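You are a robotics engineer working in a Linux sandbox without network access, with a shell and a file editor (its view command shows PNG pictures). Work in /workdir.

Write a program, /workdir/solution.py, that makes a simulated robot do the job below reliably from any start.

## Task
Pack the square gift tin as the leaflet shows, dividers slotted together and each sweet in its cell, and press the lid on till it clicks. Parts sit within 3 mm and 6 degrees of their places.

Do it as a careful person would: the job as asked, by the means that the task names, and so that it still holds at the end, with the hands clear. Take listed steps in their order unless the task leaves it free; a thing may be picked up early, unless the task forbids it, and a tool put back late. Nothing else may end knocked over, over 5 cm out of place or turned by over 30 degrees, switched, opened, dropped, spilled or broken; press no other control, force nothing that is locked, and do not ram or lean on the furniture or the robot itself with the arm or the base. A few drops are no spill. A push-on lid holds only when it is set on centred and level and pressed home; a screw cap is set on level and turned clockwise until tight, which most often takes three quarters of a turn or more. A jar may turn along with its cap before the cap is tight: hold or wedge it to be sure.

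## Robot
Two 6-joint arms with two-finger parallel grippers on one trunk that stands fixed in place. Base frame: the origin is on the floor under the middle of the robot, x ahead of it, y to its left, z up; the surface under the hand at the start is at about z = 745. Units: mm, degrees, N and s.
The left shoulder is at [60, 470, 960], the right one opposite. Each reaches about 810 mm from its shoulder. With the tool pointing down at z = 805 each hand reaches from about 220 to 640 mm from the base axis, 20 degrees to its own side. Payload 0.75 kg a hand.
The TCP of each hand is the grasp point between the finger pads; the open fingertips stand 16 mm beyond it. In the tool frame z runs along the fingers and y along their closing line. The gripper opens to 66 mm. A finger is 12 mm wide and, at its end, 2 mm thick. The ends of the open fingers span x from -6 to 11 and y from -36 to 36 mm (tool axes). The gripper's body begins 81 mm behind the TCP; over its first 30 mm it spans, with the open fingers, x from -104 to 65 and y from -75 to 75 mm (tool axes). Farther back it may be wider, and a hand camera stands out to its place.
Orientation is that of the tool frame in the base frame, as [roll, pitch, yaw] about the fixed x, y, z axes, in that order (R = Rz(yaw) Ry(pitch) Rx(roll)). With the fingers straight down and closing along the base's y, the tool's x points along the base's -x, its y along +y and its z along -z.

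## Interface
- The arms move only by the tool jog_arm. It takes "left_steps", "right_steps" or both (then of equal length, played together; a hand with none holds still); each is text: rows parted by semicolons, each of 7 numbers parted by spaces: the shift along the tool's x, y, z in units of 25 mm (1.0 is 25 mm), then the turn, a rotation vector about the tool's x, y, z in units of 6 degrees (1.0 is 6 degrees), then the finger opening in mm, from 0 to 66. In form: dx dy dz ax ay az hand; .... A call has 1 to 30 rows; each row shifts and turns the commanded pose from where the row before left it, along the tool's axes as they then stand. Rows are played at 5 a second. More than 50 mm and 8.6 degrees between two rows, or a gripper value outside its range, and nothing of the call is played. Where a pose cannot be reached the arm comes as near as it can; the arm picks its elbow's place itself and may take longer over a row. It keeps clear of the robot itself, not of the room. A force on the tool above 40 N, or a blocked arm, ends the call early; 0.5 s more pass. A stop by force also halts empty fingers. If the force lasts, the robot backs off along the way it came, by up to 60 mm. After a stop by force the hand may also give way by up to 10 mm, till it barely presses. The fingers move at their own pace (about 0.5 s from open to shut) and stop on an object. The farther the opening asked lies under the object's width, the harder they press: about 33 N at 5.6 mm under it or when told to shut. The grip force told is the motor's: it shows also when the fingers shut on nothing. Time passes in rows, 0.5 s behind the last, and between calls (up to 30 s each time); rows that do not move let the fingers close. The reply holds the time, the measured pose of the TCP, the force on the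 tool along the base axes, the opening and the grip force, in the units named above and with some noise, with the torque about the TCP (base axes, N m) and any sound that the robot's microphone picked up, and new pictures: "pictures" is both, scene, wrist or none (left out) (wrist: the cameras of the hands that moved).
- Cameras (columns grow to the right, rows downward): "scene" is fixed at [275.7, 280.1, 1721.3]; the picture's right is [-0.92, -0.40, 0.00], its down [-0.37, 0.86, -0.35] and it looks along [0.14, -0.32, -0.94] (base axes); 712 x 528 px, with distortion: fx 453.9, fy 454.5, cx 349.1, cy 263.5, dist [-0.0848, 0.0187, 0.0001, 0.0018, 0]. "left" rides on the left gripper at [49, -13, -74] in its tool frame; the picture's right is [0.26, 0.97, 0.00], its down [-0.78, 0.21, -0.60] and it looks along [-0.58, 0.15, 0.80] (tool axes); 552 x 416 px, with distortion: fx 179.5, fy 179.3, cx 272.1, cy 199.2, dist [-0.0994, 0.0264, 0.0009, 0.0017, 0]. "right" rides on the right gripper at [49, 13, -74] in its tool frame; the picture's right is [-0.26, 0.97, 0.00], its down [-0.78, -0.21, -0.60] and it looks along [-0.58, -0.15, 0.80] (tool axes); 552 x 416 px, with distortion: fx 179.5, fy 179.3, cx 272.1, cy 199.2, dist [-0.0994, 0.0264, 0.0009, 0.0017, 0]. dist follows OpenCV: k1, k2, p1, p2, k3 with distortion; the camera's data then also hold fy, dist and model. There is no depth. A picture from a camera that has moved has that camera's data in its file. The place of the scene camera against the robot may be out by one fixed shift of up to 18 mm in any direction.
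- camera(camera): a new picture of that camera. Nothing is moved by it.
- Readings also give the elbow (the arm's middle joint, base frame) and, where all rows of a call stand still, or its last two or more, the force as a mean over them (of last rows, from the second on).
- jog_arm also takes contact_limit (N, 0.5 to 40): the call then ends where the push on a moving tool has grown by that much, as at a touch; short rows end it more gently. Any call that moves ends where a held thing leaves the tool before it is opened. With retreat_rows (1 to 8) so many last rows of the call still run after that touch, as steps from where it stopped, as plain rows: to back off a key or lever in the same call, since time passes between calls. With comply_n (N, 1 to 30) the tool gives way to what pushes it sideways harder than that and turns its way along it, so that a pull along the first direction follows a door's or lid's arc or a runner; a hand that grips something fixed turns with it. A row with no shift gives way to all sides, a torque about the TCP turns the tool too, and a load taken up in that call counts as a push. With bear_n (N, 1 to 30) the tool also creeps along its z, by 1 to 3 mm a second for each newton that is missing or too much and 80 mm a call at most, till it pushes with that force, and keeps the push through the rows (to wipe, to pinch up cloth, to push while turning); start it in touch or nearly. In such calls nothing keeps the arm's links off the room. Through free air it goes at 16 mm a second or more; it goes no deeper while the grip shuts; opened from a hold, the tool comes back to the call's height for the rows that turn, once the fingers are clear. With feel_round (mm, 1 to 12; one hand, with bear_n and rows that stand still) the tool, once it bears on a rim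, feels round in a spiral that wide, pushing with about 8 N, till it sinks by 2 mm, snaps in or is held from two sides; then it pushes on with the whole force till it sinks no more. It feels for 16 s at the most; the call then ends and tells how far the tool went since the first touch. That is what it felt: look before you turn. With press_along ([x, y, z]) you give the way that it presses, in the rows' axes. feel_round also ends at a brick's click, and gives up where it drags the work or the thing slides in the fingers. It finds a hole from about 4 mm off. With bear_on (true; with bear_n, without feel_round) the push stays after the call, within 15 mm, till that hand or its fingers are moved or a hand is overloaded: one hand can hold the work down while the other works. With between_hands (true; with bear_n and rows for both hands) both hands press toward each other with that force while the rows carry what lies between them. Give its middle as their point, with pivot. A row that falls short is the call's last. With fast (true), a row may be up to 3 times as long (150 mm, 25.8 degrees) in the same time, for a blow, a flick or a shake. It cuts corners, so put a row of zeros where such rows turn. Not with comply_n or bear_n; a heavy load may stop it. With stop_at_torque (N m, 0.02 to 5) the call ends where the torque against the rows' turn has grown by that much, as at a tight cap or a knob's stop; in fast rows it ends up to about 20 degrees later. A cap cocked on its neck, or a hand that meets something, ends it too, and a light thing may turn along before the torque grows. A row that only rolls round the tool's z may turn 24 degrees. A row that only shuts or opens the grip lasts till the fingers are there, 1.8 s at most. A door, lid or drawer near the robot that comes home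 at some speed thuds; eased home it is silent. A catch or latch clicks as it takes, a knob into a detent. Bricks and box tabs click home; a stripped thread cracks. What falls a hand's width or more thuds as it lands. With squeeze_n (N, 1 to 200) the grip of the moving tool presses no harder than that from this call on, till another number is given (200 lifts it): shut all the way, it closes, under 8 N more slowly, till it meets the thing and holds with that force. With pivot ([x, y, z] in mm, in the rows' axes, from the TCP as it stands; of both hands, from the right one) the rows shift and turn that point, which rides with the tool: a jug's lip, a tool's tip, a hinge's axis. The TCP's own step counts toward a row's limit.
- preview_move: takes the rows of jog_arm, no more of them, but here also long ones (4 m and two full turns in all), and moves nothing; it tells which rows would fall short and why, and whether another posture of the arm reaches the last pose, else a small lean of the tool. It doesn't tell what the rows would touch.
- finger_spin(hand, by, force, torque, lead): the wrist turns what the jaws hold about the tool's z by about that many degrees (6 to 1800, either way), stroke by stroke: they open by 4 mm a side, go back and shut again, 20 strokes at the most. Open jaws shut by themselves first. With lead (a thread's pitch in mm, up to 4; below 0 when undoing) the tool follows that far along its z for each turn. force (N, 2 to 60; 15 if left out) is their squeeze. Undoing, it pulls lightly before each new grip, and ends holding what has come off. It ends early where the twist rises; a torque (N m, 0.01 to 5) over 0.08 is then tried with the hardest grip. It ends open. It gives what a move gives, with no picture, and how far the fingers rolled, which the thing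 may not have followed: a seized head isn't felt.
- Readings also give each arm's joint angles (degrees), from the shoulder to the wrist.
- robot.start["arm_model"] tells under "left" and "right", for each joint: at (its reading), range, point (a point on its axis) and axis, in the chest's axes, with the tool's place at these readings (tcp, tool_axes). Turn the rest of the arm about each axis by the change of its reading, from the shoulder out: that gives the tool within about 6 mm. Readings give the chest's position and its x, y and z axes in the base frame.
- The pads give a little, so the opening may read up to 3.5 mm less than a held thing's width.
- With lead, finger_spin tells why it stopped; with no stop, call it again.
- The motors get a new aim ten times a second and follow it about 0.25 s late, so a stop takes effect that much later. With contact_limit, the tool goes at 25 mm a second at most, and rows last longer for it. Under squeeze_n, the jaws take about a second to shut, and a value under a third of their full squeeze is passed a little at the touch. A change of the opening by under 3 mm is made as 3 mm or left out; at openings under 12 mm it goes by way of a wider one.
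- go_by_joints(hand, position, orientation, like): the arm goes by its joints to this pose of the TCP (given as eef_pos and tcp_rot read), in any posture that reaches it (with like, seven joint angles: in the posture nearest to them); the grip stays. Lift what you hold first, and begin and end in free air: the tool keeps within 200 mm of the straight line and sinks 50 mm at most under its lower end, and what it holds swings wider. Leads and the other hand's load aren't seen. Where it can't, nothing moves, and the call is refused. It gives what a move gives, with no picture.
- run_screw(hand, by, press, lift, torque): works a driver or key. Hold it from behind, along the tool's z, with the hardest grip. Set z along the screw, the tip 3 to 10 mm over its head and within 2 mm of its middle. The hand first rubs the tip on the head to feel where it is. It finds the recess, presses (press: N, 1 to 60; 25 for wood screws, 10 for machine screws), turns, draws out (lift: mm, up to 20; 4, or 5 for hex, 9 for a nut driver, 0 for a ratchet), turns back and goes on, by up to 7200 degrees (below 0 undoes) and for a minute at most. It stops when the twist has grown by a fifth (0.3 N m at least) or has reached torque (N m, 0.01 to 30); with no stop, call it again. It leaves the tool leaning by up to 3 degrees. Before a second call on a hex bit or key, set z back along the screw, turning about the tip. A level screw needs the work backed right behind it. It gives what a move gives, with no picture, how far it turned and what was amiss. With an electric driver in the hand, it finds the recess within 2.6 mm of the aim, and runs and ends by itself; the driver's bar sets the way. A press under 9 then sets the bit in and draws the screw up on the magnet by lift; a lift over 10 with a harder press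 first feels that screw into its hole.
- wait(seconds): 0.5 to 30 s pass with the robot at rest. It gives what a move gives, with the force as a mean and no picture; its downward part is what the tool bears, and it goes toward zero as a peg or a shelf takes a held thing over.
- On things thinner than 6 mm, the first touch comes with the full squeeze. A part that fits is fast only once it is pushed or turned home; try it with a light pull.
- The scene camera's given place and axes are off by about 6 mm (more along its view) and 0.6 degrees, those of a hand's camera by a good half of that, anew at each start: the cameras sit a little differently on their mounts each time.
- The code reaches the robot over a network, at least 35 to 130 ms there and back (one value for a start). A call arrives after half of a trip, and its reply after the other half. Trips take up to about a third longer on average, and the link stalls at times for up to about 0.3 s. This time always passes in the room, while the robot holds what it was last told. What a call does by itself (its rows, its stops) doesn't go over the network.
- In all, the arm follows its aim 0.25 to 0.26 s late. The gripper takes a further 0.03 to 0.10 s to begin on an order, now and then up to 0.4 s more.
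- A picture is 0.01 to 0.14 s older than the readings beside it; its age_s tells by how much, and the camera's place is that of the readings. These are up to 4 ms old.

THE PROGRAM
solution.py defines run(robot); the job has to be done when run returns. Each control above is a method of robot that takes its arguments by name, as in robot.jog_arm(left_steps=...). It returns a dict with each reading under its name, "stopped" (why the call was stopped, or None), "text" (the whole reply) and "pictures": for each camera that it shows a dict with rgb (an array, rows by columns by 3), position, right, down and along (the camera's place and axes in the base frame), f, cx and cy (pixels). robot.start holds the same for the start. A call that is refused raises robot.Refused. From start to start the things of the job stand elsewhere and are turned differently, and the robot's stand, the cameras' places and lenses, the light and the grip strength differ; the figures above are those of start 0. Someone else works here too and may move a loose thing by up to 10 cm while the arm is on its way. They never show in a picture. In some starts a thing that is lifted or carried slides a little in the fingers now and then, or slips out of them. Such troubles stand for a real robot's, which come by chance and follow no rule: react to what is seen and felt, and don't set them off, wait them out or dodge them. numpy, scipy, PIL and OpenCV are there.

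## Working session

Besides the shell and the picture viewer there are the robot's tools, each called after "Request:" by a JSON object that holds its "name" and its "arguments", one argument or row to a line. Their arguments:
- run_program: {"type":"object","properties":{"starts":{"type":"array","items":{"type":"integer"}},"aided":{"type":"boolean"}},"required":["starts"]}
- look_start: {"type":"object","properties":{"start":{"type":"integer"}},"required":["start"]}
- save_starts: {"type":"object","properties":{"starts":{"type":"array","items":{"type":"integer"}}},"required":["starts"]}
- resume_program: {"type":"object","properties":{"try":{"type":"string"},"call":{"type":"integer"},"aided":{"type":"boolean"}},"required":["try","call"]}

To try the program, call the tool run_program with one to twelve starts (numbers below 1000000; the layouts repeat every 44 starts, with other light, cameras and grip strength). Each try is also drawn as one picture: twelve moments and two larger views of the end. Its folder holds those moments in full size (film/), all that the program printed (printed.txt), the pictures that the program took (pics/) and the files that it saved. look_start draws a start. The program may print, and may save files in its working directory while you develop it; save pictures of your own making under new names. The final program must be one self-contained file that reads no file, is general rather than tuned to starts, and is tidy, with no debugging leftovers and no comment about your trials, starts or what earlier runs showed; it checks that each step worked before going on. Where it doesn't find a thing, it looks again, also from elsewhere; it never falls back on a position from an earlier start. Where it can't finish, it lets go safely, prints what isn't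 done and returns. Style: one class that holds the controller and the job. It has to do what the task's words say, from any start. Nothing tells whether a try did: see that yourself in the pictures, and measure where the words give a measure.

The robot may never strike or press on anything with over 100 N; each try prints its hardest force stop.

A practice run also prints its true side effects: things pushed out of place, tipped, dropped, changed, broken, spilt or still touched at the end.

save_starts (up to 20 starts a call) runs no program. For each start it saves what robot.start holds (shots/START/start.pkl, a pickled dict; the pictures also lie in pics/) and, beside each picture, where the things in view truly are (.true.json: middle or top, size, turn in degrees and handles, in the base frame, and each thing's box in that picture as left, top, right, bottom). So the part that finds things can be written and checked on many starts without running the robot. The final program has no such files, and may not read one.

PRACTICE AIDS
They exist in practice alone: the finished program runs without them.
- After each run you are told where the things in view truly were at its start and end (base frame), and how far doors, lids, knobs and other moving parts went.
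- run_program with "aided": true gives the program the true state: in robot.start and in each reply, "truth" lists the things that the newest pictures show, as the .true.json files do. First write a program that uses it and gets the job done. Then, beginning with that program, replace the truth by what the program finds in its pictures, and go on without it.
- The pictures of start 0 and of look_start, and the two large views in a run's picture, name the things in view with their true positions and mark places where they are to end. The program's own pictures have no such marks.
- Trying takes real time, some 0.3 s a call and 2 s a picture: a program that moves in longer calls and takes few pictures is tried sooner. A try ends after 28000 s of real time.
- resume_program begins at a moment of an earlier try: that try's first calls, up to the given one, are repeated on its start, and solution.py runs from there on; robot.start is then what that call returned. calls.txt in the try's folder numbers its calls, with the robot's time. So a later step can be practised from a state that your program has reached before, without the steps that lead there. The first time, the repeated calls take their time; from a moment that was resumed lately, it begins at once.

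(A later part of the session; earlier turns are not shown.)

```bash
cd /workdir && cat src/a_geo.py src/b_vis.py
```

```text
"""Packs the square gift tin as its leaflet shows and presses the lid on.

Poses are 4 x 4 matrices in the base frame (mm), angles are degrees. A thing's own frame has
its origin in the middle of its underside; the tin's x axis runs from guide to guide.
"""
import itertools
import math
from types import SimpleNamespace

import cv2
import numpy as np
from scipy import ndimage
from scipy.optimize import least_squares
from scipy.spatial import ConvexHull, distance
from scipy.spatial.transform import Rotation

LEFT, RIGHT = "left", "right"
OTHER, SIGN = {LEFT: RIGHT, RIGHT: LEFT}, {LEFT: 1, RIGHT: -1}
TABLE = 745.0
CLEAR = TABLE + 100.0                                       # fingertips this high pass over everything

# The arm: shoulder to elbow, elbow to wrist, wrist to TCP.
UPPER, FORE, WRIST = 305.85, 300.0, 199.73
SHOULDER = np.array([60.0, 470.0, 960.0])
REACH = 596.0
TIP = np.array([3.8, 0.0, 15.7])                            # middle of the fingertips, tool frame
SHOWN_GAP = 30.0                                            # opening at which a camera measures its fingers

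# The things.
TIN_IN, TIN_OUT, TIN_FLOOR, TIN_TOP = 90.0, 92.5, 4.0, 54.0
SLOT, CELL, GRID_TOP = 30.0, 60.0, 32.0
SIZE = {"tin": (185.0, 185.0, TIN_TOP), "lid": (192.6, 192.6, 17.0), "card": (179.0, 2.4, 28.0),
        "blondie": (32.0, 32.0, 18.0), "fudge": (29.0, 29.0, 21.0), "snowball": (33.0, 33.0, 32.0)}
SWEETS = ("blondie", "fudge", "snowball")
PERIOD = {"tin": 90, "lid": 90, "card": 180, "blondie": 90, "fudge": 90, "snowball": 15}
FOOT = {"tin": 0.0, "lid": 0.0, "card": 8.0, "blondie": 4.0, "fudge": 4.0, "snowball": 4.0}   # on rack or tray
BALL_RADIUS, FRILL_TOP = 15.5, 16.4
PECAN = (9.0, 6.0, 21.5)                                    # half length, half width, height
CASE_RINGS = (15.1, FRILL_TOP), (16.6, FRILL_TOP), (13.4, 0.0)      # radius and height: lip inside, outside, foot
LID_PRINT, LID_BEAD, KNOB_TOP, LID_HOME = 83.4, 2.5, 44.0, 40.5


# ---------------------------------------------------------------------------------- geometry

def shift(x=0.0, y=0.0, z=0.0):
    pose = np.eye(4)
    pose[:3, 3] = x, y, z
    return pose


def turn(axis, angle):
    i, j = {"x": (1, 2), "y": (2, 0), "z": (0, 1)}[axis]
    c, s = math.cos(math.radians(angle)), math.sin(math.radians(angle))
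    pose = np.eye(4)
    pose[i, i], pose[i, j], pose[j, i], pose[j, j] = c, -s, s, c
    return pose


def twist(vector):
    """The pose made of a shift and a rotation vector."""
    pose = shift(*vector[:3])
    pose[:3, :3] = Rotation.from_rotvec(vector[3:], degrees=True).as_matrix()
    return pose


def untwist(pose):
    return np.r_[pose[:3, 3], Rotation.from_matrix(pose[:3, :3]).as_rotvec(degrees=True)]


def inverse(pose):
    return np.linalg.inv(pose)


def carry(pose, points):
    return np.asarray(points, float) @ pose[:3, :3].T + pose[:3, 3]


def yaw_of(pose):
    return math.degrees(math.atan2(pose[1, 0], pose[0, 0]))


def tilt_of(pose):
    return math.degrees(math.acos(np.clip(pose[2, 2], -1, 1)))


def level(pose, z=None):
    """The same place and heading without any tilt."""
    return shift(pose[0, 3], pose[1, 3], pose[2, 3] if z is None else z) @ turn("z", yaw_of(pose))


def apart(a, b):
    """Distance between two poses as seen from above."""
    return math.hypot(*(a[:2, 3] - b[:2, 3]))


def wrap(angle, period=360.0):
    return (angle + period / 2) % period - period / 2


def turned_like(pose, model, period):
    """Of the poses that a symmetric thing cannot tell apart, the one nearest to the model."""
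    return pose @ turn("z", period * round(yaw_of(inverse(pose) @ model) / period))


def blend(a, b, part):
    step = untwist(inverse(a) @ b)
    return a @ twist(step * part)


def pointing_down(yaw, lean):
    """The tool with its fingertips at the origin; its camera faces yaw, its fingers lean that way."""
    return turn("z", yaw) @ turn("y", 180 - lean) @ shift(*-TIP)


def shoulder(side):
    return SHOULDER * (1, SIGN[side], 1)


def bearing(side, point):
    """The direction from the shoulder to a point, as seen from above."""
    x, y = point[:2] - shoulder(side)[:2]
    return math.degrees(math.atan2(y, x))


def tool_pose(side, q):
    return (shift(*shoulder(side)) @ turn("z", q[0]) @ turn("y", q[1]) @ shift(z=UPPER) @ turn("y", q[2])
            @ shift(z=FORE) @ turn("z", q[3]) @ turn("y", q[4]) @ turn("z", q[5]) @ shift(z=WRIST))


def joints_for(side, pose):
    """Elbow-up joint angles for a tool pose; a pose beyond reach gives a straight elbow."""
    x, y, z = pose[:3, 3] - WRIST * pose[:3, 2] - shoulder(side)
    bend = math.acos(np.clip((x * x + y * y + z * z - UPPER ** 2 - FORE ** 2) / (2 * UPPER * FORE), -1, 1))
    lift = math.atan2(math.hypot(x, y), z) - math.atan2(FORE * math.sin(bend), UPPER + FORE * math.cos(bend))
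    waist, lift, bend = np.degrees([math.atan2(y, x), lift, bend])
    rest = (turn("z", waist) @ turn("y", lift + bend)).T @ pose
    wrist = [math.atan2(rest[1, 2], rest[0, 2]), math.acos(np.clip(rest[2, 2], -1, 1)),
             math.atan2(rest[2, 1], -rest[2, 0])]
    return np.r_[waist, lift, bend, np.degrees(wrist)]


def sag(q):
    """How far the arm's weight draws each joint past its aim."""
    upper, fore, hand = np.sin(np.radians(np.cumsum(q[[1, 2, 4]])))
    return np.array([0, 0.79 * upper + 0.61 * fore + 0.32 * hand, 0.51 * fore - 0.13 * hand, 0, 0.08 * hand, 0])


def friction(q):
    """How far each joint trails its aim while it moves."""
    return np.array([0.11, 0.11 + 0.64 * abs(sag(q)[1]), 0.33, 0.16, 0.13, 0.12])


def box(low, high):
    """A convex solid as rows (normal, offset); it is where all of them are negative."""
    return np.r_[np.c_[np.eye(3), -np.array(high, float)], np.c_[-np.eye(3), np.array(low, float)]]


def placed(solid, pose):
    return solid @ inverse(pose)


def body(kind, margin=0.0):
    x, y, z = SIZE[kind]
    return box((-x / 2 - margin, -y / 2 - margin, -margin), (x / 2 + margin, y / 2 + margin, z + margin))


def corners(*sections):
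    """The corners of rectangles given as (x from, x to, y from, y to, z)."""
    return np.array([(x, y, s[4]) for s in sections for x in s[:2] for y in s[2:4]], float)


def hull(sections):
    return np.unique(ConvexHull(corners(*sections)).equations.round(6), axis=0)


FINGER = [hull([(-3.5, 11, -1.5, 3, 17.5), (-22, 21, 2, 26, -36), (-28, 21, 3, 28, -50)]),
          hull([(10, 22, 3, 28, -33), (10, 27.5, 3, 28, -39), (10, 29, 3, 29, -48), (10, 26, 3, 30, -57)]),
          hull([(-28, 21, 3, 29, -48), (-28, 21, 3, 29, -82)])]
PALM = box((-104, -75, -200), (30, 75, -78))
TIN_WALLS = [placed(box((TIN_IN, -TIN_OUT, 0), (TIN_OUT, TIN_OUT, TIN_TOP)), turn("z", 90 * k)) for k in range(4)]
RACK = box((-67, -30, -8), (67, 30, 7))


def finger_frames(tool, gap):
    return [tool @ np.diag([1.0, sign, 1, 1]) @ shift(y=gap / 2) for sign in (1, -1)]


def gripper(tool, gap):
    return [placed(part, frame) for frame in finger_frames(tool, gap) for part in FINGER] + [placed(PALM, tool)]


def blocked(eye, points, solids, near=0.0, far=0.995):
    """Which sight lines meet a solid between near and far (the point itself lies at 1)."""
    hit = np.zeros(len(points), bool)
    for solid in solids:
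        rate = (points - eye) @ solid[:, :3].T + 1e-9
        cross = -(solid[:, :3] @ eye + solid[:, 3]) / rate
        hit |= (np.where(rate < 0, cross, near).max(1, initial=near)
                < np.where(rate > 0, cross, far).min(1, initial=far))
    return hit


# ------------------------------------------------------------------------------------ vision

def project(view, points):
    local = (points - view.pose[:3, 3]) @ view.pose[:3, :3]
    depth = np.maximum(local[..., 2], 1e-3)
    x, y = np.clip(local[..., 0] / depth, -9, 9), np.clip(local[..., 1] / depth, -9, 9)
    k1, k2, p1, p2, k3 = view.dist
    r = x * x + y * y
    gain = 1 + np.polyval([k3, k2, k1, 0], np.minimum(r, view.field))
    bent = np.stack([x * gain + 2 * p1 * x * y + p2 * (r + 2 * x * x),
                     y * gain + 2 * p2 * x * y + p1 * (r + 2 * y * y)], -1)
    return bent * view.focal + view.centre


def in_picture(view, pixels, border=3):
    return np.all((pixels > border) & (pixels < np.array(view.rgb.shape[1::-1]) - 1 - border), -1)


def sample(image, pixels):
    return cv2.remap(image, pixels.astype(np.float32), None, cv2.INTER_LINEAR, borderMode=cv2.BORDER_REPLICATE)


def make_view(picture):
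    pose = shift(*picture["position"])
    pose[:3, :3] = Rotation.from_matrix(np.array([picture[k] for k in ("right", "down", "along")]).T).as_matrix()
    focal = np.array([picture["f"], picture.get("fy", picture["f"])])
    centre = np.array([picture["cx"], picture["cy"]]) - 0.5
    return SimpleNamespace(rgb=np.asarray(picture["rgb"], np.float32), pose=pose, focal=focal, centre=centre,
                           dist=picture.get("dist", np.zeros(5)), field=1.6 * np.sum((centre / focal) ** 2),
                           side=None, hands=[])


def ramp(value, low, high):
    return np.clip((value - low) / (high - low), 0, 1)


def colour(name, rgb):
    """How surely (0 to 1) each pixel has the named colour."""
    r, g, b = np.moveaxis(rgb / (rgb.max(-1, keepdims=True) + 12), -1, 0)
    if name == "green":
        return ramp(g - np.maximum(r, b) + 0.07 * ramp(rgb[..., 1], 60, 25) * ramp(g - b, 0.15, 0.3), 0.03, 0.14)
    if name == "red":
        return ramp(r - g - np.abs(g - b), 0.22, 0.42)
    if name == "orange":
        return ramp(rgb @ np.float32([1, -0.5, -0.65]), 22, 90)
    return ramp(g - b, 0.05, 0.14) * ramp(2 * g - r - b, -0.12, -0.04) * ramp(r - g, -0.05, -0.01)


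# Each kind of edge: the colour mix that rises outward across it, the colour that must end there,
# and the rise that counts as a clear edge.
EDGE_KINDS = {"rim": ((1, -2, 1), None, 24), "floor": ((0.5, 0, -1), None, 12), "red": ((-1, 2, -1), None, 40),
              "frill": ((1, -1, 0), None, 14), "case": ((0, 1, 0), None, 40), "any": ((1, 1, 1), None, 30),
              "dark": ((0.3, 0.4, 0.3), None, 40), "pecan": ((-0.7, -0.3, 0.8), None, 20),
              "green": ((0.8, 0, 0.2), "green", 24), "orange": ((-1, 0.5, 0.65), "orange", 26),
              "brown": ((-0.3, 1, 0.1), None, 32), "shade": ((-0.5, -0.5, 0), None, 24)}


def edge(kind, start, end, outward, spacing=4.0):
    """Points along a straight edge, with its direction and a step toward its outer side."""
    start, end = np.array(start, float), np.array(end, float)
    length = np.linalg.norm(end - start)
    count = max(1, round(length / spacing))
    points = start + np.outer((np.arange(count) + 0.5) / count, end - start)
    return kind, points, np.tile((end - start) / length, (count, 1)), np.tile(np.array(outward, float), (count, 1))


def outline(kind, size, eye, spacing, bevel=0.0):
    """The edges of a box that part it from its background as seen from the eye."""
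    half = np.array(size) / 2
    middle = np.array([0, 0, half[2]])
    edges = []
    for along, sa, sb in itertools.product(range(3), (1, -1), (1, -1)):
        axis, a, b = np.roll(np.eye(3), -along, 0) * [[1], [sa], [sb]]
        at = middle + (a + b) * half
        if ((eye - at) @ a > 0) != ((eye - at) @ b > 0) and half[along] > 2:
            outward = np.cross(axis, eye - at)
            outward *= np.sign(outward @ (a + b)) / np.linalg.norm(outward)
            at = at + bevel * (outward - a - b)
            run = axis * (half - bevel - 1)
            edges.append(edge(kind, at - run, at + run, outward, spacing[along]))
    return edges


def square(edges_of_side, eye):
    """The edges of one side of a square thing, repeated on all four."""
    edges = []
    for k in range(4):
        quarter = turn("z", 90 * k)[:3, :3]
        edges += [(kind, *(part @ quarter.T for part in parts)) for kind, *parts in edges_of_side(eye @ quarter)]
    return edges


def tin_edges(eye):
    def side(eye):
        band = (1.95, 0, -13 if eye[0] - TIN_OUT > 0.02 * (eye[2] - TIN_TOP) else 0)
        edges = [edge("rim", (91.2, -86, TIN_TOP), (91.2, 86, TIN_TOP), band)]
        for a, b in ((-86, -38), (-22, 22), (38, 86)):
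            kind, points, along, outward = edge("floor", (TIN_IN, a, TIN_FLOOR), (TIN_IN, b, TIN_FLOOR), (1, 0, 0))
            mouth = points + (eye - points) * (TIN_TOP - TIN_FLOOR) / (eye[2] - TIN_FLOOR)
            seen = np.abs(mouth[:, :2]).max(1) < TIN_IN - 5
            edges.append((kind, points[seen], along[seen], outward[seen]))
        return edges
    return square(side, eye)


def lid_edges(eye):
    half, top = SIZE["lid"][0] / 2, SIZE["lid"][2]

    def side(eye):
        z = LID_BEAD if eye[0] > half else top
        return [edge("rim", (LID_PRINT, -80, top), (LID_PRINT, 80, top), (half - LID_PRINT, 0, 0)),
                edge("red", (half, -86, z), (half, 86, z), (1, 0, 0))]
    return square(side, eye)


def snowball_edges(eye):
    """Where the red paper case meets the ball, the outline of the case, and that of the ball over it."""
    angle = np.radians(np.arange(0, 360, 10.0))
    outward = np.c_[np.cos(angle), np.sin(angle), 0 * angle]
    inner, top, foot = (outward * radius + (0, 0, z) for radius, z in CASE_RINGS)
    facing = np.sum((eye - top) * outward, 1) / (eye - top)[:, 2]
    outer = np.where(facing[:, None] > 0.3, foot, top)
    near, along = facing > -0.3, np.cross((0, 0, 1), outward)
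    sight = eye - (0, 0, FRILL_TOP)
    frame, sine = Rotation.align_vectors([sight], [(0, 0, 1)])[0], BALL_RADIUS / np.linalg.norm(sight)
    normal = frame.apply(outward * math.sqrt(1 - sine ** 2) + (0, 0, sine))
    far = normal[:, 2] > 0.3
    return [("frill", inner[near], along[near], outward[near]), ("case", outer[near], along[near], outward[near]),
            ("any", normal[far] * BALL_RADIUS + (0, 0, FRILL_TOP), frame.apply(along)[far], normal[far])]


def fudge_edges(eye):
    """Its outline, and that of the oval pecan, which lies along its x axis."""
    angle = np.radians(np.arange(0, 360, 12.0))
    round_ = np.c_[np.cos(angle), np.sin(angle), 0 * angle]
    outward = round_ / PECAN / np.linalg.norm(round_ / PECAN, axis=1, keepdims=True)
    pecan = "pecan", (round_ + (0, 0, 1)) * PECAN, np.cross((0, 0, 1), outward), outward
    return outline("brown", SIZE["fudge"], eye, (2, 2, 2.5), 1.5) + [pecan]


def blondie_edges(eye):
    """Its outline, and the top edges of the sides that face the eye, as these may lie in deep shade."""
    top = edge("shade", (15.3, -13.5, 17.6), (15.3, 13.5, 17.6), (1, 0, 0), 1.6)
    return outline("orange", SIZE["blondie"], eye, (2, 2, 2.5), 1.5) + square(lambda eye: [top] * int(eye[0] > 24), eye)


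def finger_edges(eye):
    one = [edge("dark", (9.6, 2.2, 12.1), (13.5, 11.1, -7.5), (0.5, 1, 0.5), 2.5),
           edge("dark", (7.6, 0, 15.67), (-0.3, 0, 15.67), (0, -1, 0.5), 1.3),
           edge("dark", (-3.3, 0.57, 10), (-14.5, 3.68, -21), (-0.3, -1, 0), 4)]
    return [(kind, (points + (0, SHOWN_GAP / 2, 0)) * flip, along * flip, outward * flip)
            for kind, points, along, outward in one for flip in ((1, 1, 1), (1, -1, 1))]


EDGES = {"tin": tin_edges, "lid": lid_edges, "card": lambda eye: outline("green", SIZE["card"], eye, (4, 4, 2)),
         "snowball": snowball_edges, "fudge": fudge_edges, "blondie": blondie_edges, "fingers": finger_edges,
         "covered blondie": lambda eye: outline("brown", SIZE["blondie"], eye, (2, 2, 2.5), 1.5)}


def edge_strength(kind, profiles, width):
    """How clearly an edge shows at each half pixel of each profile; 1 is a clear edge."""
    mix, inside, clear = EDGE_KINDS[kind]
    signal = (100 * np.log(profiles + 20) if kind in ("frill", "case", "pecan") else profiles) @ np.float32(mix) / clear
    strength = 4 * ndimage.gaussian_filter1d(signal, 1.2, axis=1, order=1)
    if kind == "any":
        strength = 4 * np.linalg.norm(ndimage.gaussian_filter1d(profiles, 1.2, axis=1, order=1), axis=2) / clear
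    if kind == "rim":
        ridge = -10 * ndimage.gaussian_filter1d(signal, 2, axis=1, order=2)
        strength = np.where(width[:, None] < 2.6, ridge, strength)
    if inside:
        member = colour(inside, profiles)
        ends = ndimage.maximum_filter1d(np.roll(member, 3, 1), 3, axis=1) - np.roll(member, -4, 1)
        strength *= ramp(ndimage.maximum_filter1d(ends, 3, axis=1), 0.1, 0.5)
    return strength


def visible_edges(view, kind, pose, solids=(), alike=()):
    """The edge points of a thing that no solid hides and that lie on no like-coloured one, by kind of edge.

    Each has its pixel, the edge's direction and outward normal there, the width of the band
    outside it, and its motion along the normal per unit of the thing's own twist.
    """
    eye = view.pose[:3, 3]
    edges = sorted(EDGES[kind](carry(inverse(pose), eye)), key=lambda e: e[0])
    for name, group in itertools.groupby(edges, key=lambda e: e[0]):
        points, along, outward = (np.concatenate(part) for part in list(zip(*group))[1:])
        world = carry(pose, points)
        pixels = project(view, world)
        seen = in_picture(view, pixels) & ~blocked(eye, world, [*view.hands, *solids])
        seen &= ~blocked(eye, world, alike, 0, 9)
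        if seen.any():
            points, along, outward, pixels = points[seen], along[seen], outward[seen], pixels[seen]
            flow = np.stack([project(view, carry(pose, points + 0.1 * axis)) - pixels for axis in np.eye(3)], -1) * 10
            tangent = np.einsum("nij,nj->ni", flow, along)
            tangent /= np.linalg.norm(tangent, axis=1, keepdims=True) + 1e-9
            normal = tangent[:, ::-1] * (1, -1)
            width = np.einsum("ni,nij,nj->n", normal, flow, outward)
            normal *= np.where(width < 0, -1, 1)[:, None]
            pull = np.einsum("ni,nij->nj", normal, flow)
            yield SimpleNamespace(name=name, pixels=pixels, tangent=tangent, normal=normal, width=np.abs(width),
                                  motion=np.c_[pull, np.radians(np.cross(points, pull))])


def search_edges(view, kind, pose, radius, solids, alike):
    """Looks across each visible edge point, up to radius pixels either way.

    Gives the strengths found, each point's motion, where on its profile the edge is expected, and
    whether that edge shows in any light.
    """
    steps = np.arange(-2 * radius - 8, 2 * radius + 9) / 2
    found = [(np.zeros((0, len(steps) - 14)), np.zeros((0, 6)), np.zeros(0), np.zeros(0, bool))]
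    for part in visible_edges(view, kind, pose, solids, alike):
        line = part.pixels[:, None] + part.normal[:, None] * steps[:, None]
        profiles = np.mean([sample(view.rgb, line + k * part.tangent[:, None]) for k in (-1.5, -0.5, 0.5, 1.5)], 0)
        found.append((edge_strength(part.name, profiles, part.width)[:, 7:-7], part.motion,
                      np.where((part.name == "rim") & (part.width < 2.6), part.width / 2, 0),
                      np.full(len(line), part.name not in ("floor", "shade"))))
    return [np.concatenate(part) for part in zip(*found)]


def vote(strength, motion, mean, spread):
    """The twist that lays most edge points on an edge, by a narrowing random search."""
    random = np.random.default_rng(0)
    middle = strength.shape[1] // 2
    votes = np.pad(ramp(strength, 0.25, 1), ((0, 0), (1, 1)))
    tries = mean + random.normal(size=(4000, 6)) * spread
    for blur in np.geomspace(max(middle / 6, 2), 2, 6):
        smooth = ndimage.gaussian_filter1d(ndimage.maximum_filter1d(votes, int(blur) | 1, axis=1), blur / 1.5, axis=1)
        smooth[:, [0, -1]] = 0
        index = np.clip(np.rint(2 * tries @ motion.T).astype(int) + middle + 1, 0, votes.shape[1] - 1)
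        score = smooth[np.arange(len(motion)), index].sum(1) - 0.3 * np.sum(((tries - mean) / spread) ** 2, 1)
        best = tries[np.argsort(-score)[:60]]
        a, b, c = random.integers(60, size=(3, 1500))
        tries = np.r_[best, best[a // 2] + 0.45 * (best[b] - best[c])]
    return best[0]


def nearest_peaks(strength, expected, radius):
    """Offset (pixels) and weight of the edge on each profile that is clearest and nearest."""
    before, here, after = strength[:, :-2], strength[:, 1:-1], strength[:, 2:]
    place = (np.arange(here.shape[1]) - here.shape[1] // 2) / 2 - expected[:, None]
    merit = np.where((here >= before) & (here > after), here, 0) / (1 + (place / radius) ** 2)
    at = np.arange(len(here)), merit.argmax(1)
    curve = np.minimum(before[at] - 2 * here[at] + after[at], -1e-6)
    offset = place[at] + np.clip((before[at] - after[at]) / curve, -1, 1) / 4
    return offset, ramp(here[at], 0.3, 1) * (merit[at] > 0)


def fit(kind, guess, views, spread, radius=6, solids=(), alike=()):
    """Refines a thing's pose on its edges. Spread is the guess's doubt in the thing's own axes.

    The result holds the pose, how many edge points agree with it, their share of those that
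    should show, and the pose's information matrix.
    """
    spread = np.array(spread, float)
    result = SimpleNamespace(pose=guess, count=0.0, share=0.0, information=np.zeros((6, 6)))
    for span in [r for r in (radius, radius // 3) if r > 4] + [4, 2, 2]:
        found = [search_edges(view, kind, result.pose, span, solids, alike) for view in views]
        strength, motion, expected, sure = (np.concatenate(part) for part in zip(*found))
        if len(motion) < 6:
            result.count = result.share = 0.0
            break
        back = untwist(inverse(result.pose) @ guess)
        if span > 4:
            result.pose = result.pose @ twist(vote(strength, motion, back, spread))
            continue
        offset, clear = nearest_peaks(strength, expected, span)
        step = np.zeros(6)
        for scale in np.geomspace(span / 2, 0.4, 5):
            weight = clear / (1 + ((motion @ step - offset) / scale) ** 2) / 0.7 ** 2
            result.information = motion.T @ (motion * weight[:, None])
            step = np.linalg.solve(result.information + np.diag(spread ** -2),
                                   motion.T @ (weight * offset) + back / spread ** 2)
        result.pose = result.pose @ twist(step)
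        agree = (clear > 0.15) & (np.abs(motion @ step - offset) < 0.9)
        result.count, result.share = float(agree.sum()), max(agree.mean(), agree[sure].sum() / max(sure.sum(), 30))
    return result


# What each thing looks like from above: the height to look at, the score that is worth a closer look,
# and zones (feature, weight, from, to) given as distances outside its footprint.
LOOKS = {"tin": (TIN_TOP, 0.1, [("rim", 0.7, -4, 4), ("cream", 0.3, -22, -5), ("cream", -0.4, 6, 16),
                                ("rim", -1.0, -93, -9), ("red", -1.5, -10, -4)]),
         "lid": (17, 0.4, [("red", 0.8, -10, -1), ("red", -0.8, 6, 16), ("rim", 0.5, -96, -14)]),
         "card": (22, 0.35, [("green", 1, -2, 1.5), ("green", -0.7, 12, 22), ("red", -1, -2, 20)]),
         "fudge": (16, 0.55, [("dark", 1, -8, -1), ("dark", -1, 8, 14)]),
         "blondie": (13, 0.5, [("orange", 1, -16, -1), ("orange", -1, 7, 13)]),
         "snowball": (FRILL_TOP, 0.25, [("line", 1, -2, 2), ("line", -1, -17, -7), ("line", -0.5, 9, 14),
                                        ("dark", -2, -17, -5), ("orange", -2, -17, 0)])}


def features(view, pixels, pitch):
    """Maps (0 to 1) of what marks the things, on a level plane whose points show at these pixels."""
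    smooth = cv2.GaussianBlur(view.rgb, (0, 0), 0.6)
    redness = smooth @ np.float32([1, -2, 1]) / (cv2.dilate(smooth[..., 0], np.ones((5, 5))) + 40)
    thin = cv2.morphologyEx(np.maximum(redness, -0.03), cv2.MORPH_TOPHAT, np.ones((9, 9)))
    rgb = sample(view.rgb, pixels)
    r, g, b = np.moveaxis(rgb / (cv2.medianBlur(np.uint8(rgb), int(80 / pitch) | 1) + np.float32(8)), -1, 0)
    line = cv2.morphologyEx(g, cv2.MORPH_BLACKHAT, cv2.getStructuringElement(cv2.MORPH_ELLIPSE, (7, 7)))
    maps = {name: colour(name, rgb) for name in ("green", "red", "cream")}
    maps.update(rim=sample(cv2.dilate(ramp(thin, 0.06, 0.16), np.ones((2, 2))), pixels), line=ramp(line, 0.04, 0.16),
                dark=ramp(g, 0.8, 0.62) * ramp(g - b, 0.22, 0.12), orange=ramp(g - b, 0.08, 0.18) * ramp(r, 0.4, 0.55))
    return maps


def find(kind, view, area, count=1, solids=(), foot=None):
    """The likeliest places of a kind of thing within an area (x from, x to, y from, y to), best first."""
    height, least, zones = LOOKS[kind]
    length, width, _ = SIZE[kind]
    pitch = 3.0 if width > 100 else 1.5
    foot = TABLE + (FOOT[kind] if foot is None else foot)
    extent = math.ceil((math.hypot(length, width) / 2 + 22) / pitch)
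    xs, ys = (np.arange(low - extent * pitch, high + extent * pitch, pitch) for low, high in (area[:2], area[2:]))
    plane = np.stack(np.meshgrid(xs, ys, [foot + height], indexing="ij"), -1)[:, :, 0]
    pixels = project(view, plane)
    free = ~blocked(view.pose[:3, 3], plane[::3, ::3].reshape(-1, 3), [*view.hands, *solids])
    free = np.kron(free.reshape(plane[::3, ::3].shape[:2]), np.ones((3, 3)))[:len(xs), :len(ys)]
    seen = in_picture(view, pixels) * free
    maps = {name: np.float32(feature * seen) for name, feature in features(view, pixels, pitch).items()}
    grid = np.stack(np.meshgrid(*[np.arange(-extent, extent + 1) * pitch] * 2, indexing="ij"), -1)
    best, heading = np.full(seen.shape, -9.0), np.zeros(seen.shape)
    for yaw in range(0, PERIOD[kind], 3 if length > 100 else 15):
        local = np.abs(grid @ turn("z", yaw)[:2, :2])
        outside = np.hypot(*local.T) - length / 2 if kind == "snowball" else (local - (length / 2, width / 2)).max(-1)
        kernels = {}
        for name, weight, low, high in zones:
            zone = (outside >= low) & (outside <= high)
            kernels[name] = kernels.get(name, 0) + weight * zone / zone.sum()
        score = sum(cv2.filter2D(maps[name], -1, np.float32(kernel)) for name, kernel in kernels.items())
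        heading[score > best] = yaw
        best = np.maximum(best, score)
    best, heading, plane = (part[extent:-extent, extent:-extent] for part in (best, heading, plane))
    places = []
    while len(places) < count and best.max() > least:
        at = np.unravel_index(best.argmax(), best.shape)
        places.append((best[at], shift(*plane[at][:2], foot) @ turn("z", heading[at])))
        best[overlaps(kind, places[-1][1], plane)] = -9
    return places


def overlaps(kind, pose, points):
    """Whether a thing of the same kind at these points would be the one at this pose."""
    local = np.abs(carry(inverse(pose), points))
    return (local[..., 0] < 0.85 * SIZE[kind][0]) & (local[..., 1] < max(0.85 * SIZE[kind][1], 24))


def marks(view, pose, points, step, solids=()):
    """Colours at those points of a thing that show, and on both sides of each, one step away."""
    world = carry(pose, np.array(points, float) + np.multiply.outer((0, 1, -1), step)[:, None])
    pixels = project(view, world)
    hidden = blocked(view.pose[:3, 3], world.reshape(-1, 3), [*view.hands, *solids]).reshape(3, -1)
    return np.log(sample(view.rgb, pixels) + 20)[:, np.all(in_picture(view, pixels) & ~hidden, 0)]


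def guide_evidence(view, tin):
    """Above zero where the dark guides show on the walls that this pose of the tin puts them on."""
    points = list(itertools.product((-86, 86), (-33, -27, 27, 33), (12, 18, 24, 30)))
    here, *beside = marks(view, tin, points, (0, 19, 0), [placed(wall, tin) for wall in TIN_WALLS])[..., 1]
    return float(np.sum(np.clip(np.min(beside, 0) - here, 0, 0.4) - 0.15))


def notches(view, card):
    """How much a divider's top edge differs at the slots from the edge beside them."""
    found = []
    for slot in (-SLOT, SLOT):
        points = list(itertools.product(slot + np.arange(-3, 4), [0], (25, 28)))
        here, before, after = marks(view, card, points, (9, 0, 0))
        if len(here) == len(points):
            change = np.linalg.norm(here - (before + after) / 2, axis=1) - np.linalg.norm(before - after, axis=1) / 2
            found.append(np.sort(change)[-4:].mean())
    return min(found, default=0.0)


def lengthwise(views, card, alike):
    """How far along its x axis a divider's green lies from where this pose has it."""
    world = carry(card, [(x, 0, 26.5) for x in range(-129, 130)])
    green, shifts = np.zeros(len(world)), np.arange(-40, 41)
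    for view in views:
        eye, pixels = view.pose[:3, 3], project(view, world)
        seen = in_picture(view, pixels) & ~blocked(eye, world, view.hands) & ~blocked(eye, world, alike, 0, 9)
        green += seen * (colour("green", sample(view.rgb, pixels[None])[0]) - 0.4)
    return shifts[np.argmax(np.convolve(green, np.ones(179), "valid") - 0.1 * np.abs(shifts))]


def table_edge(view, known):
    """The x of the table's front edge, which is known to lie before that x."""
    xs = np.arange(known + 12, 130, -2.0)
    plane = np.stack(np.meshgrid(xs, np.arange(-160, 161, 8.0), [TABLE], indexing="ij"), -1)[:, :, 0]
    pixels = project(view, plane)
    seen = in_picture(view, pixels) & ~blocked(view.pose[:3, 3], plane.reshape(-1, 3), view.hands).reshape(len(xs), -1)
    blue = np.log(sample(view.rgb, pixels)[..., 2] + 20)
    for row in range(6, len(xs)):
        both = seen[row] & seen[row - 6]
        if both.sum() < 8 or np.mean(blue[row - 6, both] - blue[row, both] > 0.25) > 0.7:
            return xs[row]
    return known
```

```bash
cd /workdir && cat src/c_plan.py src/d_ctl.py
```

```text
# ---------------------------------------------------------------------------------- planning

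# How each thing is held: height of the hold over its foot, how far the fingertips reach beyond
# the hold, its width there, and the squeeze (soft food dents from 7 N on).
HOLDS = {"tin": SimpleNamespace(height=38.0, depth=0.0, width=2.5, squeeze=200),
         "lid": SimpleNamespace(height=36.0, depth=9.0, width=27.0, squeeze=200),
         "card": SimpleNamespace(height=14.0, depth=0.0, width=2.4, squeeze=200),
         "blondie": SimpleNamespace(height=9.5, depth=0.0, width=32.0, squeeze=3),
         "fudge": SimpleNamespace(height=13.0, depth=0.0, width=29.0, squeeze=3),
         "snowball": SimpleNamespace(height=16.0, depth=4.0, width=32.0, squeeze=3)}
LET_GO = 4.0                        # by so much the fingers open in a cell
HOVER = TABLE + TIN_TOP + 16.0      # a carried thing's foot stays this high
FINGER_ENDS = corners((-1.3, 8.9, 0, 0.6, 15.7)), corners((-15.9, 17, 4.1, 19.1, -25))
HAND_BODY = corners((-28, 28, -75, 75, -81), (-104, 65, -26, 26, -81), (45, 60, -25, 25, -68),
                    (-112, 40, -26, 26, -145), (-45, 45, -45, 45, -220))
HAND = np.r_[HAND_BODY, corners((-6, 11, -20, 20, 16))]
DIRECTIONS = np.array([(turn("z", around) @ turn("y", slant))[:3, 2]
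                       for around in range(0, 360, 15) for slant in range(30, 151, 20)])


def clearance(points, others):
    """The width of the gap between two convex clouds of points."""
    return ((points @ DIRECTIONS.T).min(0) - (others @ DIRECTIONS.T).max(0)).max()


def reachable(side, pose):
    wrist = pose[:3, 3] - WRIST * pose[:3, 2]
    if not 230 < np.linalg.norm(wrist - shoulder(side)) < REACH or pose[0, 3] < 245:
        return False
    q = joints_for(side, pose)
    return abs(q[3]) < 95 and 16 < q[4] < 118 and abs(q[5]) < 155


def within_reach(side, pose, bend=22):
    """The pose, leaned outward about the fingertips as far as it takes to keep the elbow so far bent."""
    tip = carry(pose, TIP)
    pivot = shift(*tip) @ turn("z", bearing(side, tip))
    for lean in range(0, 40, 2):
        leaned = pivot @ turn("y", -lean) @ inverse(pivot) @ pose
        if joints_for(side, leaned)[2] > bend:
            break
    return leaned


def lookout(side, x, y, way):
    """A tool pose whose camera sees that spot of the table from so far, clear of the fingers."""
    outward = bearing(side, (x, y))
    for lean in range(-4, 60, 4):
        pose = shift(x, y, TABLE) @ turn("z", outward) @ turn("y", 180 - lean) @ shift(0.14 * way - 49, 0, 74 - way)
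        pose = shift(z=max(0, CLEAR - carry(pose, TIP)[2])) @ pose
        if reachable(side, pose):
            return pose
    return None


def viewpoints(side, camera, mount, things, other=None):
    """Tool poses from which the shut hand's camera measures these things well, best first.

    Each thing is (kind, pose, doubt, solids that hide it, solids that look like it). The poses
    keep clear of the leaflet and of the other hand, if that is given as a cloud of points.
    """
    random = np.random.default_rng(1)
    middle = things[0][1][:3, 3] * (1, 1, 0) + (0, 0, TABLE + TIN_TOP)
    found = []
    for _ in range(9000):
        swing, lean, spin, way, across, up = random.uniform((-70, 0, -150, 160, -42, 12), (70, 44, 150, 330, 42, 40))
        tool = turn("z", bearing(side, middle) + swing) @ turn("y", 180 - lean) @ turn("z", spin)
        sight = tool @ mount @ turn("x", up) @ turn("y", across)
        tool = shift(*middle - carry(sight, (0, 0, way))) @ tool
        hand = carry(tool, HAND)
        if hand[:, 2].min() < CLEAR or hand[:, 0].max() > max(590, middle[0] + 130) or not reachable(side, tool):
            continue
        if other is not None and (clearance(hand, other) < 45 or SIGN[side] * (hand - other.mean(0))[:, 1].mean() < 60):
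            continue
        view = SimpleNamespace(**{**vars(camera), "pose": tool @ mount, "hands": gripper(tool, 0)})
        worth = 0.0
        for kind, pose, doubt, solids, alike in things:
            edges = visible_edges(view, kind, pose, solids, alike)
            motion = np.concatenate([np.zeros((1, 6))] + [part.motion for part in edges])
            worth += np.linalg.slogdet(motion.T @ motion + np.diag(1 / np.square(doubt)))[1] + 2 * math.log(len(motion))
        found.append((worth, tool))
        if len(found) == 300:
            break
    if not found:
        raise RuntimeError(f"the {side} hand has no place to look from")
    return [tool for _, tool in sorted(found, key=lambda item: -item[0])]


def varied(side, poses, count, known):
    """Picks the poses whose joint angles differ most from each other and from the known ones."""
    joints = np.array([joints_for(side, pose) for pose in poses])
    weights, chosen, known = (2, 1, 1, 1, 1, 0.5), [], list(known)
    for _ in range(count):
        index = distance.cdist(joints * weights, np.array(known) * weights).min(1).argmax() if known else 0
        known.append(joints[index])
        chosen.append(poses[index])
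    return chosen


def fingers_at(tool, gap, z):
    """The corners (x, y) of the fingers at a height."""
    low, high = (np.concatenate([carry(frame, end) for frame in finger_frames(tool, gap)]) for end in FINGER_ENDS)
    return (low + (high - low) * ((z - low[:, 2:]) / (high - low)[:, 2:]))[:, :2]


def finger_room(tool, gap):
    """Least distance of the fingers from the rim and from the dividers, which give a little; in the tin's frame."""
    cell = CELL * np.round(carry(tool, TIP)[:2] / CELL)
    return min(TIN_IN - np.abs(fingers_at(tool, gap, TIN_TOP)).max(),
               SLOT - np.abs(fingers_at(tool, gap, GRID_TOP) - cell).max())


def cover(kind):
    """How far the fingertips reach down over a thing that they hold."""
    return (KNOB_TOP if kind == "lid" else SIZE[kind][2]) - HOLDS[kind].height + HOLDS[kind].depth


def grips(kind):
    """Ways to hold a thing: a cost, and the tool's pose in the thing's frame."""
    hold = HOLDS[kind]
    spots = {"tin": [((x / 40) ** 2, shift(x, y)) for x in (-50, -25, 0, 25, 50) for y in (-91.2, 91.2)],
             "lid": [(0, turn("z", yaw)) for yaw in range(0, 90, 15)],
             "card": [(0, shift()), (15, shift(-48))]}.get(kind, [(0, shift())])
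    for (cost, spot), lean in itertools.product(spots, range(-20, 41 if kind == "lid" else 33, 4)):
        yield cost + (lean / 10) ** 2, spot @ shift(z=hold.height) @ pointing_down(0, lean) @ shift(z=hold.depth)


def in_cell(kind, pose, tin):
    return kind in SWEETS and np.abs(carry(inverse(tin), pose[:3, 3])[:2]).max() < TIN_IN


def stances(kind, pose, tin):
    """The turns in which a symmetric thing may be taken or put; in a cell it may be tipped off the wall."""
    rolls = (0, -3, 3, -6, 6) if in_cell(kind, pose, tin) and apart(pose, tin) > SLOT else (0,)
    return [SimpleNamespace(angle=angle, cost=(roll / 6) ** 2, pose=turn("z", angle) @ tipped(kind, roll))
            for angle in range(0, 360, PERIOD[kind]) for roll in rolls]


def tipped(kind, roll):
    return shift(z=SIZE[kind][1] / 2 * abs(math.sin(math.radians(roll)))) @ turn("x", roll)


def strain(side, kind, pose, grip, tin):
    """What it costs a hand to hold a thing at this pose, infinite where it cannot."""
    tool = pose @ grip
    if not (reachable(side, tool) and reachable(side, shift(z=max(20, HOVER - pose[2, 3])) @ tool)):
        return math.inf
    near_tin = apart(pose, tin) < 230 and kind != "lid"
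    if carry(tool, HAND_BODY)[:, 2].min() < TABLE + (TIN_TOP + 4 if near_tin else 30):
        return math.inf
    q = joints_for(side, tool)
    cost = (q[5] / 110) ** 4 + (q[3] / 70) ** 2 + 4 * (30 / q[2]) ** 3 + 8 / q[4]
    if in_cell(kind, pose, tin):
        room = finger_room(inverse(tin) @ tool, HOLDS[kind].width + LET_GO)
        cost += math.inf if room < -2.5 else 0.6 * max(0, 4 - room) ** 2
    return cost


def plan(side, kind, source, target, tin):
    """The easiest way for a hand to take a thing from one pose to another; its cost is infinite if there is none.

    The tin has to end in the very heading asked for, and the fudge should, for its pecan's sake.
    """
    takes, puts = stances(kind, source, tin), stances(kind, target, tin)
    change = np.subtract.outer([take.angle for take in takes], [put.angle for put in puts])
    fine = np.where(change % {"tin": 360, "fudge": 180}.get(kind, 1), math.inf if kind == "tin" else 40, 0)
    best = SimpleNamespace(cost=math.inf)
    for cost, grip in sorted(grips(kind), key=lambda item: item[0]):
        if cost > best.cost:
            break
        first = [take.cost + strain(side, kind, source @ take.pose, grip, tin) for take in takes]
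        if min(first) == math.inf:
            continue
        last = [put.cost + strain(side, kind, target @ put.pose, grip, tin) for put in puts]
        costs = cost + np.add.outer(first, last) + fine
        if costs.min() < best.cost:
            i, j = np.unravel_index(costs.argmin(), costs.shape)
            best = SimpleNamespace(side=side, cost=costs.min(), grip=grip, take=takes[i].pose, put=puts[j].pose)
    return best


def route(kind, source, place, tin, empty_cells):
    """The first leg of the easiest way to a place in the tin: direct, or to an empty cell for a new grip."""
    def leg(side, start, stop):
        return SimpleNamespace(**vars(plan(side, kind, start, tin @ stop, tin)), stop=stop)

    ways = [leg(side, source, place) for side in OTHER]
    if kind in SWEETS and min(way.cost for way in ways) > 13:
        for cell, angle in itertools.product(empty_cells, (0, 90) if kind == "fudge" else (0,)):
            way = leg(RIGHT, source, cell @ turn("z", angle))
            way.cost += 6 + min(leg(side, tin @ way.stop, place).cost for side in OTHER)
            ways.append(way)
    return min(ways, key=lambda way: way.cost)


def border(pose, length, width):
    """Points all round a rectangle."""
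    x, y = np.linspace(-length / 2, length / 2, 20), np.linspace(-width / 2, width / 2, 20)
    return carry(pose, [(a, b, 0) for a, b in [*itertools.product(x, y[[0, -1]]), *itertools.product(x[[0, -1]], y)]])


def tin_spots(tin, obstacles, edge_x):
    """Free spots to slide the tin to, those that serve both arms best first."""
    def overhang(pose):
        return edge_x - carry(pose, corners((-TIN_OUT, TIN_OUT, -TIN_OUT, TIN_OUT, 0)))[:, 0].min()

    def room(pose):
        sides = np.abs(carry(inverse(pose), obstacles)[:, :2]).max(1).min(initial=500) - TIN_OUT
        off_leaflet = 0.5 * (tin[0, 3] - pose[0, 3]) + 8 - 0.3 * abs(pose[1, 3] - tin[1, 3])
        return np.array([sides - 14, pose[0, 3] - edge_x - 72, off_leaflet])

    def cost(pose):
        left, right = (math.hypot(*(pose[:3, 3] - shoulder(side))[:2]) for side in (LEFT, RIGHT))
        return ((max(0, left - 560) / 16) ** 2 + (max(0, right - 520) / 36) ** 2 + max(0, overhang(pose) + 5) / 8
                + (wrap(yaw_of(pose), 90) / 20) ** 2 + apart(pose, tin) / 150)

    square_up = -wrap(yaw_of(tin), 90)
    spots = [shift(x, y) @ level(tin, TABLE) @ turn("z", square_up * part)
             for x in range(-260, 1, 10) for y in range(-200, 201, 10) for part in (0, 0.5, 0.8, 1)]
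    needed = np.minimum(room(tin) - 1, 0)
    for spot in sorted(spots, key=cost):
        if all(np.all(room(blend(tin, spot, part)) >= needed) for part in np.linspace(1, 0.1, 10)):
            yield spot


def explain(sightings, mounts):
    """The joint offsets, camera mounts and places of the tin that agree best with the sightings.

    A sighting holds what one hand's camera saw of its own fingers (stay None) or of the tin during
    one of its stays at one place. Those that the others contradict are left out.
    """
    places = {seen.stay: level(seen.pose, TABLE) for seen in sightings if seen.stay is not None}
    doubt = np.array([1, 1, 1, 2.5, 2.5, 2.5, 3.5, 3.5, 3.5, 0.35, 0.35, 0.35])
    used = list(sightings)

    def model(x):
        hands = dict(zip(mounts, x[:24].reshape(2, 12) * doubt))
        return SimpleNamespace(used=used, offset={side: part[:6] for side, part in hands.items()},
                               mount={side: mounts[side] @ twist(part[6:]) for side, part in hands.items()},
                               tin={stay: places[stay] @ shift(a, b) @ turn("z", c)
                                    for stay, (a, b, c) in zip(places, x[24:].reshape(-1, 3))})

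    def errors(x):
        now, parts = model(x), [x[:24], x[24:] / 100]
        for seen in used:
            pose = now.mount[seen.side] @ seen.from_camera
            if seen.stay is not None:
                pose = inverse(now.tin[seen.stay]) @ tool_pose(seen.side, seen.joints + now.offset[seen.side]) @ pose
            parts.append(seen.weight @ untwist(pose))
        return np.concatenate(parts)

    while True:
        solution = least_squares(errors, np.zeros(24 + 3 * len(places)), method="lm", ftol=1e-4)
        misfits = np.sum(solution.fun[len(solution.x):].reshape(-1, 6) ** 2, 1)
        if misfits.max(initial=0) < 45:
            return model(solution.x)
        del used[misfits.argmax()]


# ----------------------------------------------------------------------------------- the job

# The leaflet's steps: what goes in, and its places in the tin.
LEAFLET = [("card", [shift(0, y, TIN_FLOOR) for y in (SLOT, -SLOT)]),
           ("card", [shift(x, 0, TIN_FLOOR) @ turn("z", 90) for x in (SLOT, -SLOT)]),
           ("blondie", [shift(z=TIN_FLOOR)]),
           ("blondie", [shift(z=TIN_FLOOR + SIZE["blondie"][2])]),
           ("fudge", [shift(x, y, TIN_FLOOR) for x in (CELL, -CELL) for y in (CELL, -CELL)]),
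           ("snowball", [shift(x, y, TIN_FLOOR) for x, y in ((CELL, 0), (0, CELL), (-CELL, 0), (0, -CELL))]),
           ("lid", [shift(z=LID_HOME)])]
STEPS = [(kind, place) for kind, places in LEAFLET for place in places]

# Spots (x, y, distance) from which each hand looks over its half of the table.
SURVEY = {LEFT: [(400, 300, 330), (620, 300, 380), (300, 340, 330), (420, 170, 280), (420, 440, 280), (290, 220, 280),
                 (290, 440, 280), (520, 380, 300), (620, 120, 340), (700, 450, 340)],
          RIGHT: [(470, -250, 360), (340, -260, 300), (400, -130, 280), (540, -170, 280), (560, -340, 280),
                  (430, -380, 280), (300, -380, 280), (290, -130, 280), (640, -200, 280)]}


def loose_thing(kind, pose, merit=1.0, notched=0.0):
    """A thing that is still to be moved: how well it was seen and, of a divider, how clearly its slots face up."""
    return SimpleNamespace(kind=kind, pose=pose, merit=merit, notched=notched, inspected=False)


class TinPacker:
    """Drives both arms, keeps track of the things on the table and does the job."""

    def __init__(self, robot):
        self.robot, self.reply = robot, robot.start
        self.arms = {}
        for side in (LEFT, RIGHT):
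            read, camera = self.read(side), make_view(robot.camera(camera=side)["pictures"][side])
            mount = inverse(read) @ camera.pose
            self.arms[side] = SimpleNamespace(aim=read, goal=read, lost_aim=True, opening=min(self.gap(side), 66),
                                              trim=np.zeros(6), offset=np.zeros(6), camera=camera,
                                              given_mount=mount, mount=mount, load=None, hold=None, source=None)
        self.sightings, self.stay, self.model = [], 0, None
        self.tin, self.tin_lost, self.spot = None, True, None
        self.tray, self.vacant, self.edge = None, None, 240.0
        self.loose, self.packed, self.way = [], [], None
        self.heard = ""

    # ------------------------------------------------------------------------------ the arms

    def read(self, side):
        pose = shift(*self.reply[side + "_eef_pos"])
        pose[:3, :3] = Rotation.from_euler("xyz", self.reply[side + "_tcp_rot"], degrees=True).as_matrix()
        return pose

    def gap(self, side):
        return float(self.reply[side + "_finger_gap"])

    def joints(self, side):
        return joints_for(side, self.read(side)) + self.arms[side].offset

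    def tool(self, side):
        """Where the tool truly is, as far as the calibration knows."""
        return tool_pose(side, self.joints(side))

    def command(self, side, q, lead=0.0):
        """The pose to ask for so that the arm comes to rest at the true joint angles q."""
        arm = self.arms[side]
        return tool_pose(side, q - arm.offset - sag(q) + arm.trim + lead)

    def jump(self, side, pose):
        """Goes to a pose in free air by an absolute order, after which the arm's aim is known."""
        arm = self.arms[side]
        aim = self.command(side, joints_for(side, pose))
        angles = Rotation.from_matrix(aim[:3, :3]).as_euler("xyz", degrees=True)
        self.reply = self.robot.go_by_joints(hand=side, position=aim[:3, 3].tolist(), orientation=angles.tolist())
        arm.aim, arm.goal, arm.lost_aim = aim, pose, False

    def play(self, side, aims, **options):
        """Plays commanded poses as rows; raises if the robot ends the call early."""
        arm = self.arms[side]
        for first in range(0, len(aims), 30):
            rows = []
            for aim in aims[first:first + 30]:
                step = untwist(inverse(arm.aim) @ aim) / (25, 25, 25, 6, 6, 6)
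                rows.append(" ".join(f"{value:.5f}" for value in (*step, arm.opening)))
                arm.aim = aim
            self.reply = self.robot.jog_arm(**{side + "_steps": "; ".join(rows)}, **options)
            self.heard += str(self.reply.get("heard", ""))
            reason = self.reply["stopped"] or next((key for key in self.reply if "out of reach" in key), None)
            if reason:
                arm.aim, arm.goal, arm.lost_aim = self.command(side, self.joints(side)), self.tool(side), True
                raise RuntimeError(f"the {side} arm stopped: {reason}")

    def move(self, side, pose, step=20.0, straight=True, learn=0.12):
        """Moves the fingertips along a line (or by the joints, at an even height), leading the friction."""
        arm = self.arms[side]
        start, end = self.joints(side), joints_for(side, pose)
        if end[2] < 12:
            raise RuntimeError(f"the {side} arm does not reach that far")
        first, last = carry(self.tool(side), TIP), carry(pose, TIP)
        for count in itertools.count(1):
            path = [tool_pose(side, q) for q in np.linspace(start, end, count + 1)]
            path = [shift(*(tip - carry(way, TIP)) * (straight, straight, 1)) @ way
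                    for way, tip in zip(path, np.linspace(first, last, count + 1))]
            steps = np.array([untwist(inverse(a) @ b) for a, b in zip(path, path[1:])]).reshape(-1, 2, 3)
            if np.all(np.linalg.norm(steps, axis=2) < (step, min(6.0, step / 3))) or count > 150:
                break
        path = [joints_for(side, way) for way in path]
        aims, lead = [], np.zeros(6)
        for before, q in zip(path, path[1:]):
            lead = np.clip(lead + 8 * (q - before), -friction(q), friction(q))
            aims.append(self.command(side, q, lead))
        slack = np.linalg.norm(untwist(inverse(arm.aim) @ aims[0]).reshape(2, 3), axis=1)
        parts = math.ceil(max(slack / (48, 8.4)))
        aims = [blend(arm.aim, aims[0], k / parts) for k in range(1, parts)] + aims
        self.play(side, aims + [aims[-1]] * 2 + [self.command(side, end)])
        arm.goal = pose
        arm.trim = np.clip(arm.trim + learn * np.clip(end - self.joints(side), -1, 1), -2, 2)

    def miss(self, side):
        """How far the fingertips are from their goal, along the base axes."""
        return carry(self.tool(side), TIP) - carry(self.arms[side].goal, TIP)

    def settle(self, side, pose, within=1.0, step=20.0):
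        """Moves to a pose and corrects until the fingertips are there."""
        for attempt in range(8):
            self.move(side, pose, step, learn=0.3 if attempt else 0.12)
            if np.linalg.norm(self.miss(side) * (1, 1, 0.5)) < within + 0.06 * attempt:
                return

    def travel(self, side, pose):
        """Goes to a pose over everything on the table."""
        here = self.tool(side)
        rise, drop = (CLEAR - carry(end, TIP)[2] for end in (here, pose))
        if rise > 5:
            self.move(side, within_reach(side, shift(z=rise) @ here))
        if self.arms[side].lost_aim:
            self.jump(side, self.tool(side))
        self.move(side, within_reach(side, shift(z=drop) @ pose) if drop > 5 else pose, 36, straight=False)
        if drop > 5:
            self.move(side, pose)

    def set_fingers(self, side, opening):
        """Opens or shuts the fingers, no harder than what they hold can bear."""
        arm = self.arms[side]
        if opening != arm.opening:
            arm.opening = float(np.clip(opening, 0, 66))
            squeeze = HOLDS[arm.load].squeeze if arm.load else 200
            self.play(side, [arm.aim] * (3 if squeeze == 200 else 7), squeeze_n=squeeze)

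    def look(self, camera):
        """A new picture, placed by the calibration and with the hands marked as things in the way."""
        view = make_view(self.robot.camera(camera=camera)["pictures"][camera])
        if camera in self.arms:
            view.side, view.joints, view.tool = camera, joints_for(camera, self.read(camera)), self.tool(camera)
            view.pose = view.tool @ self.arms[camera].mount
        view.hands = [solid for side in self.arms for solid in gripper(self.tool(side), self.gap(side))]
        return view
```

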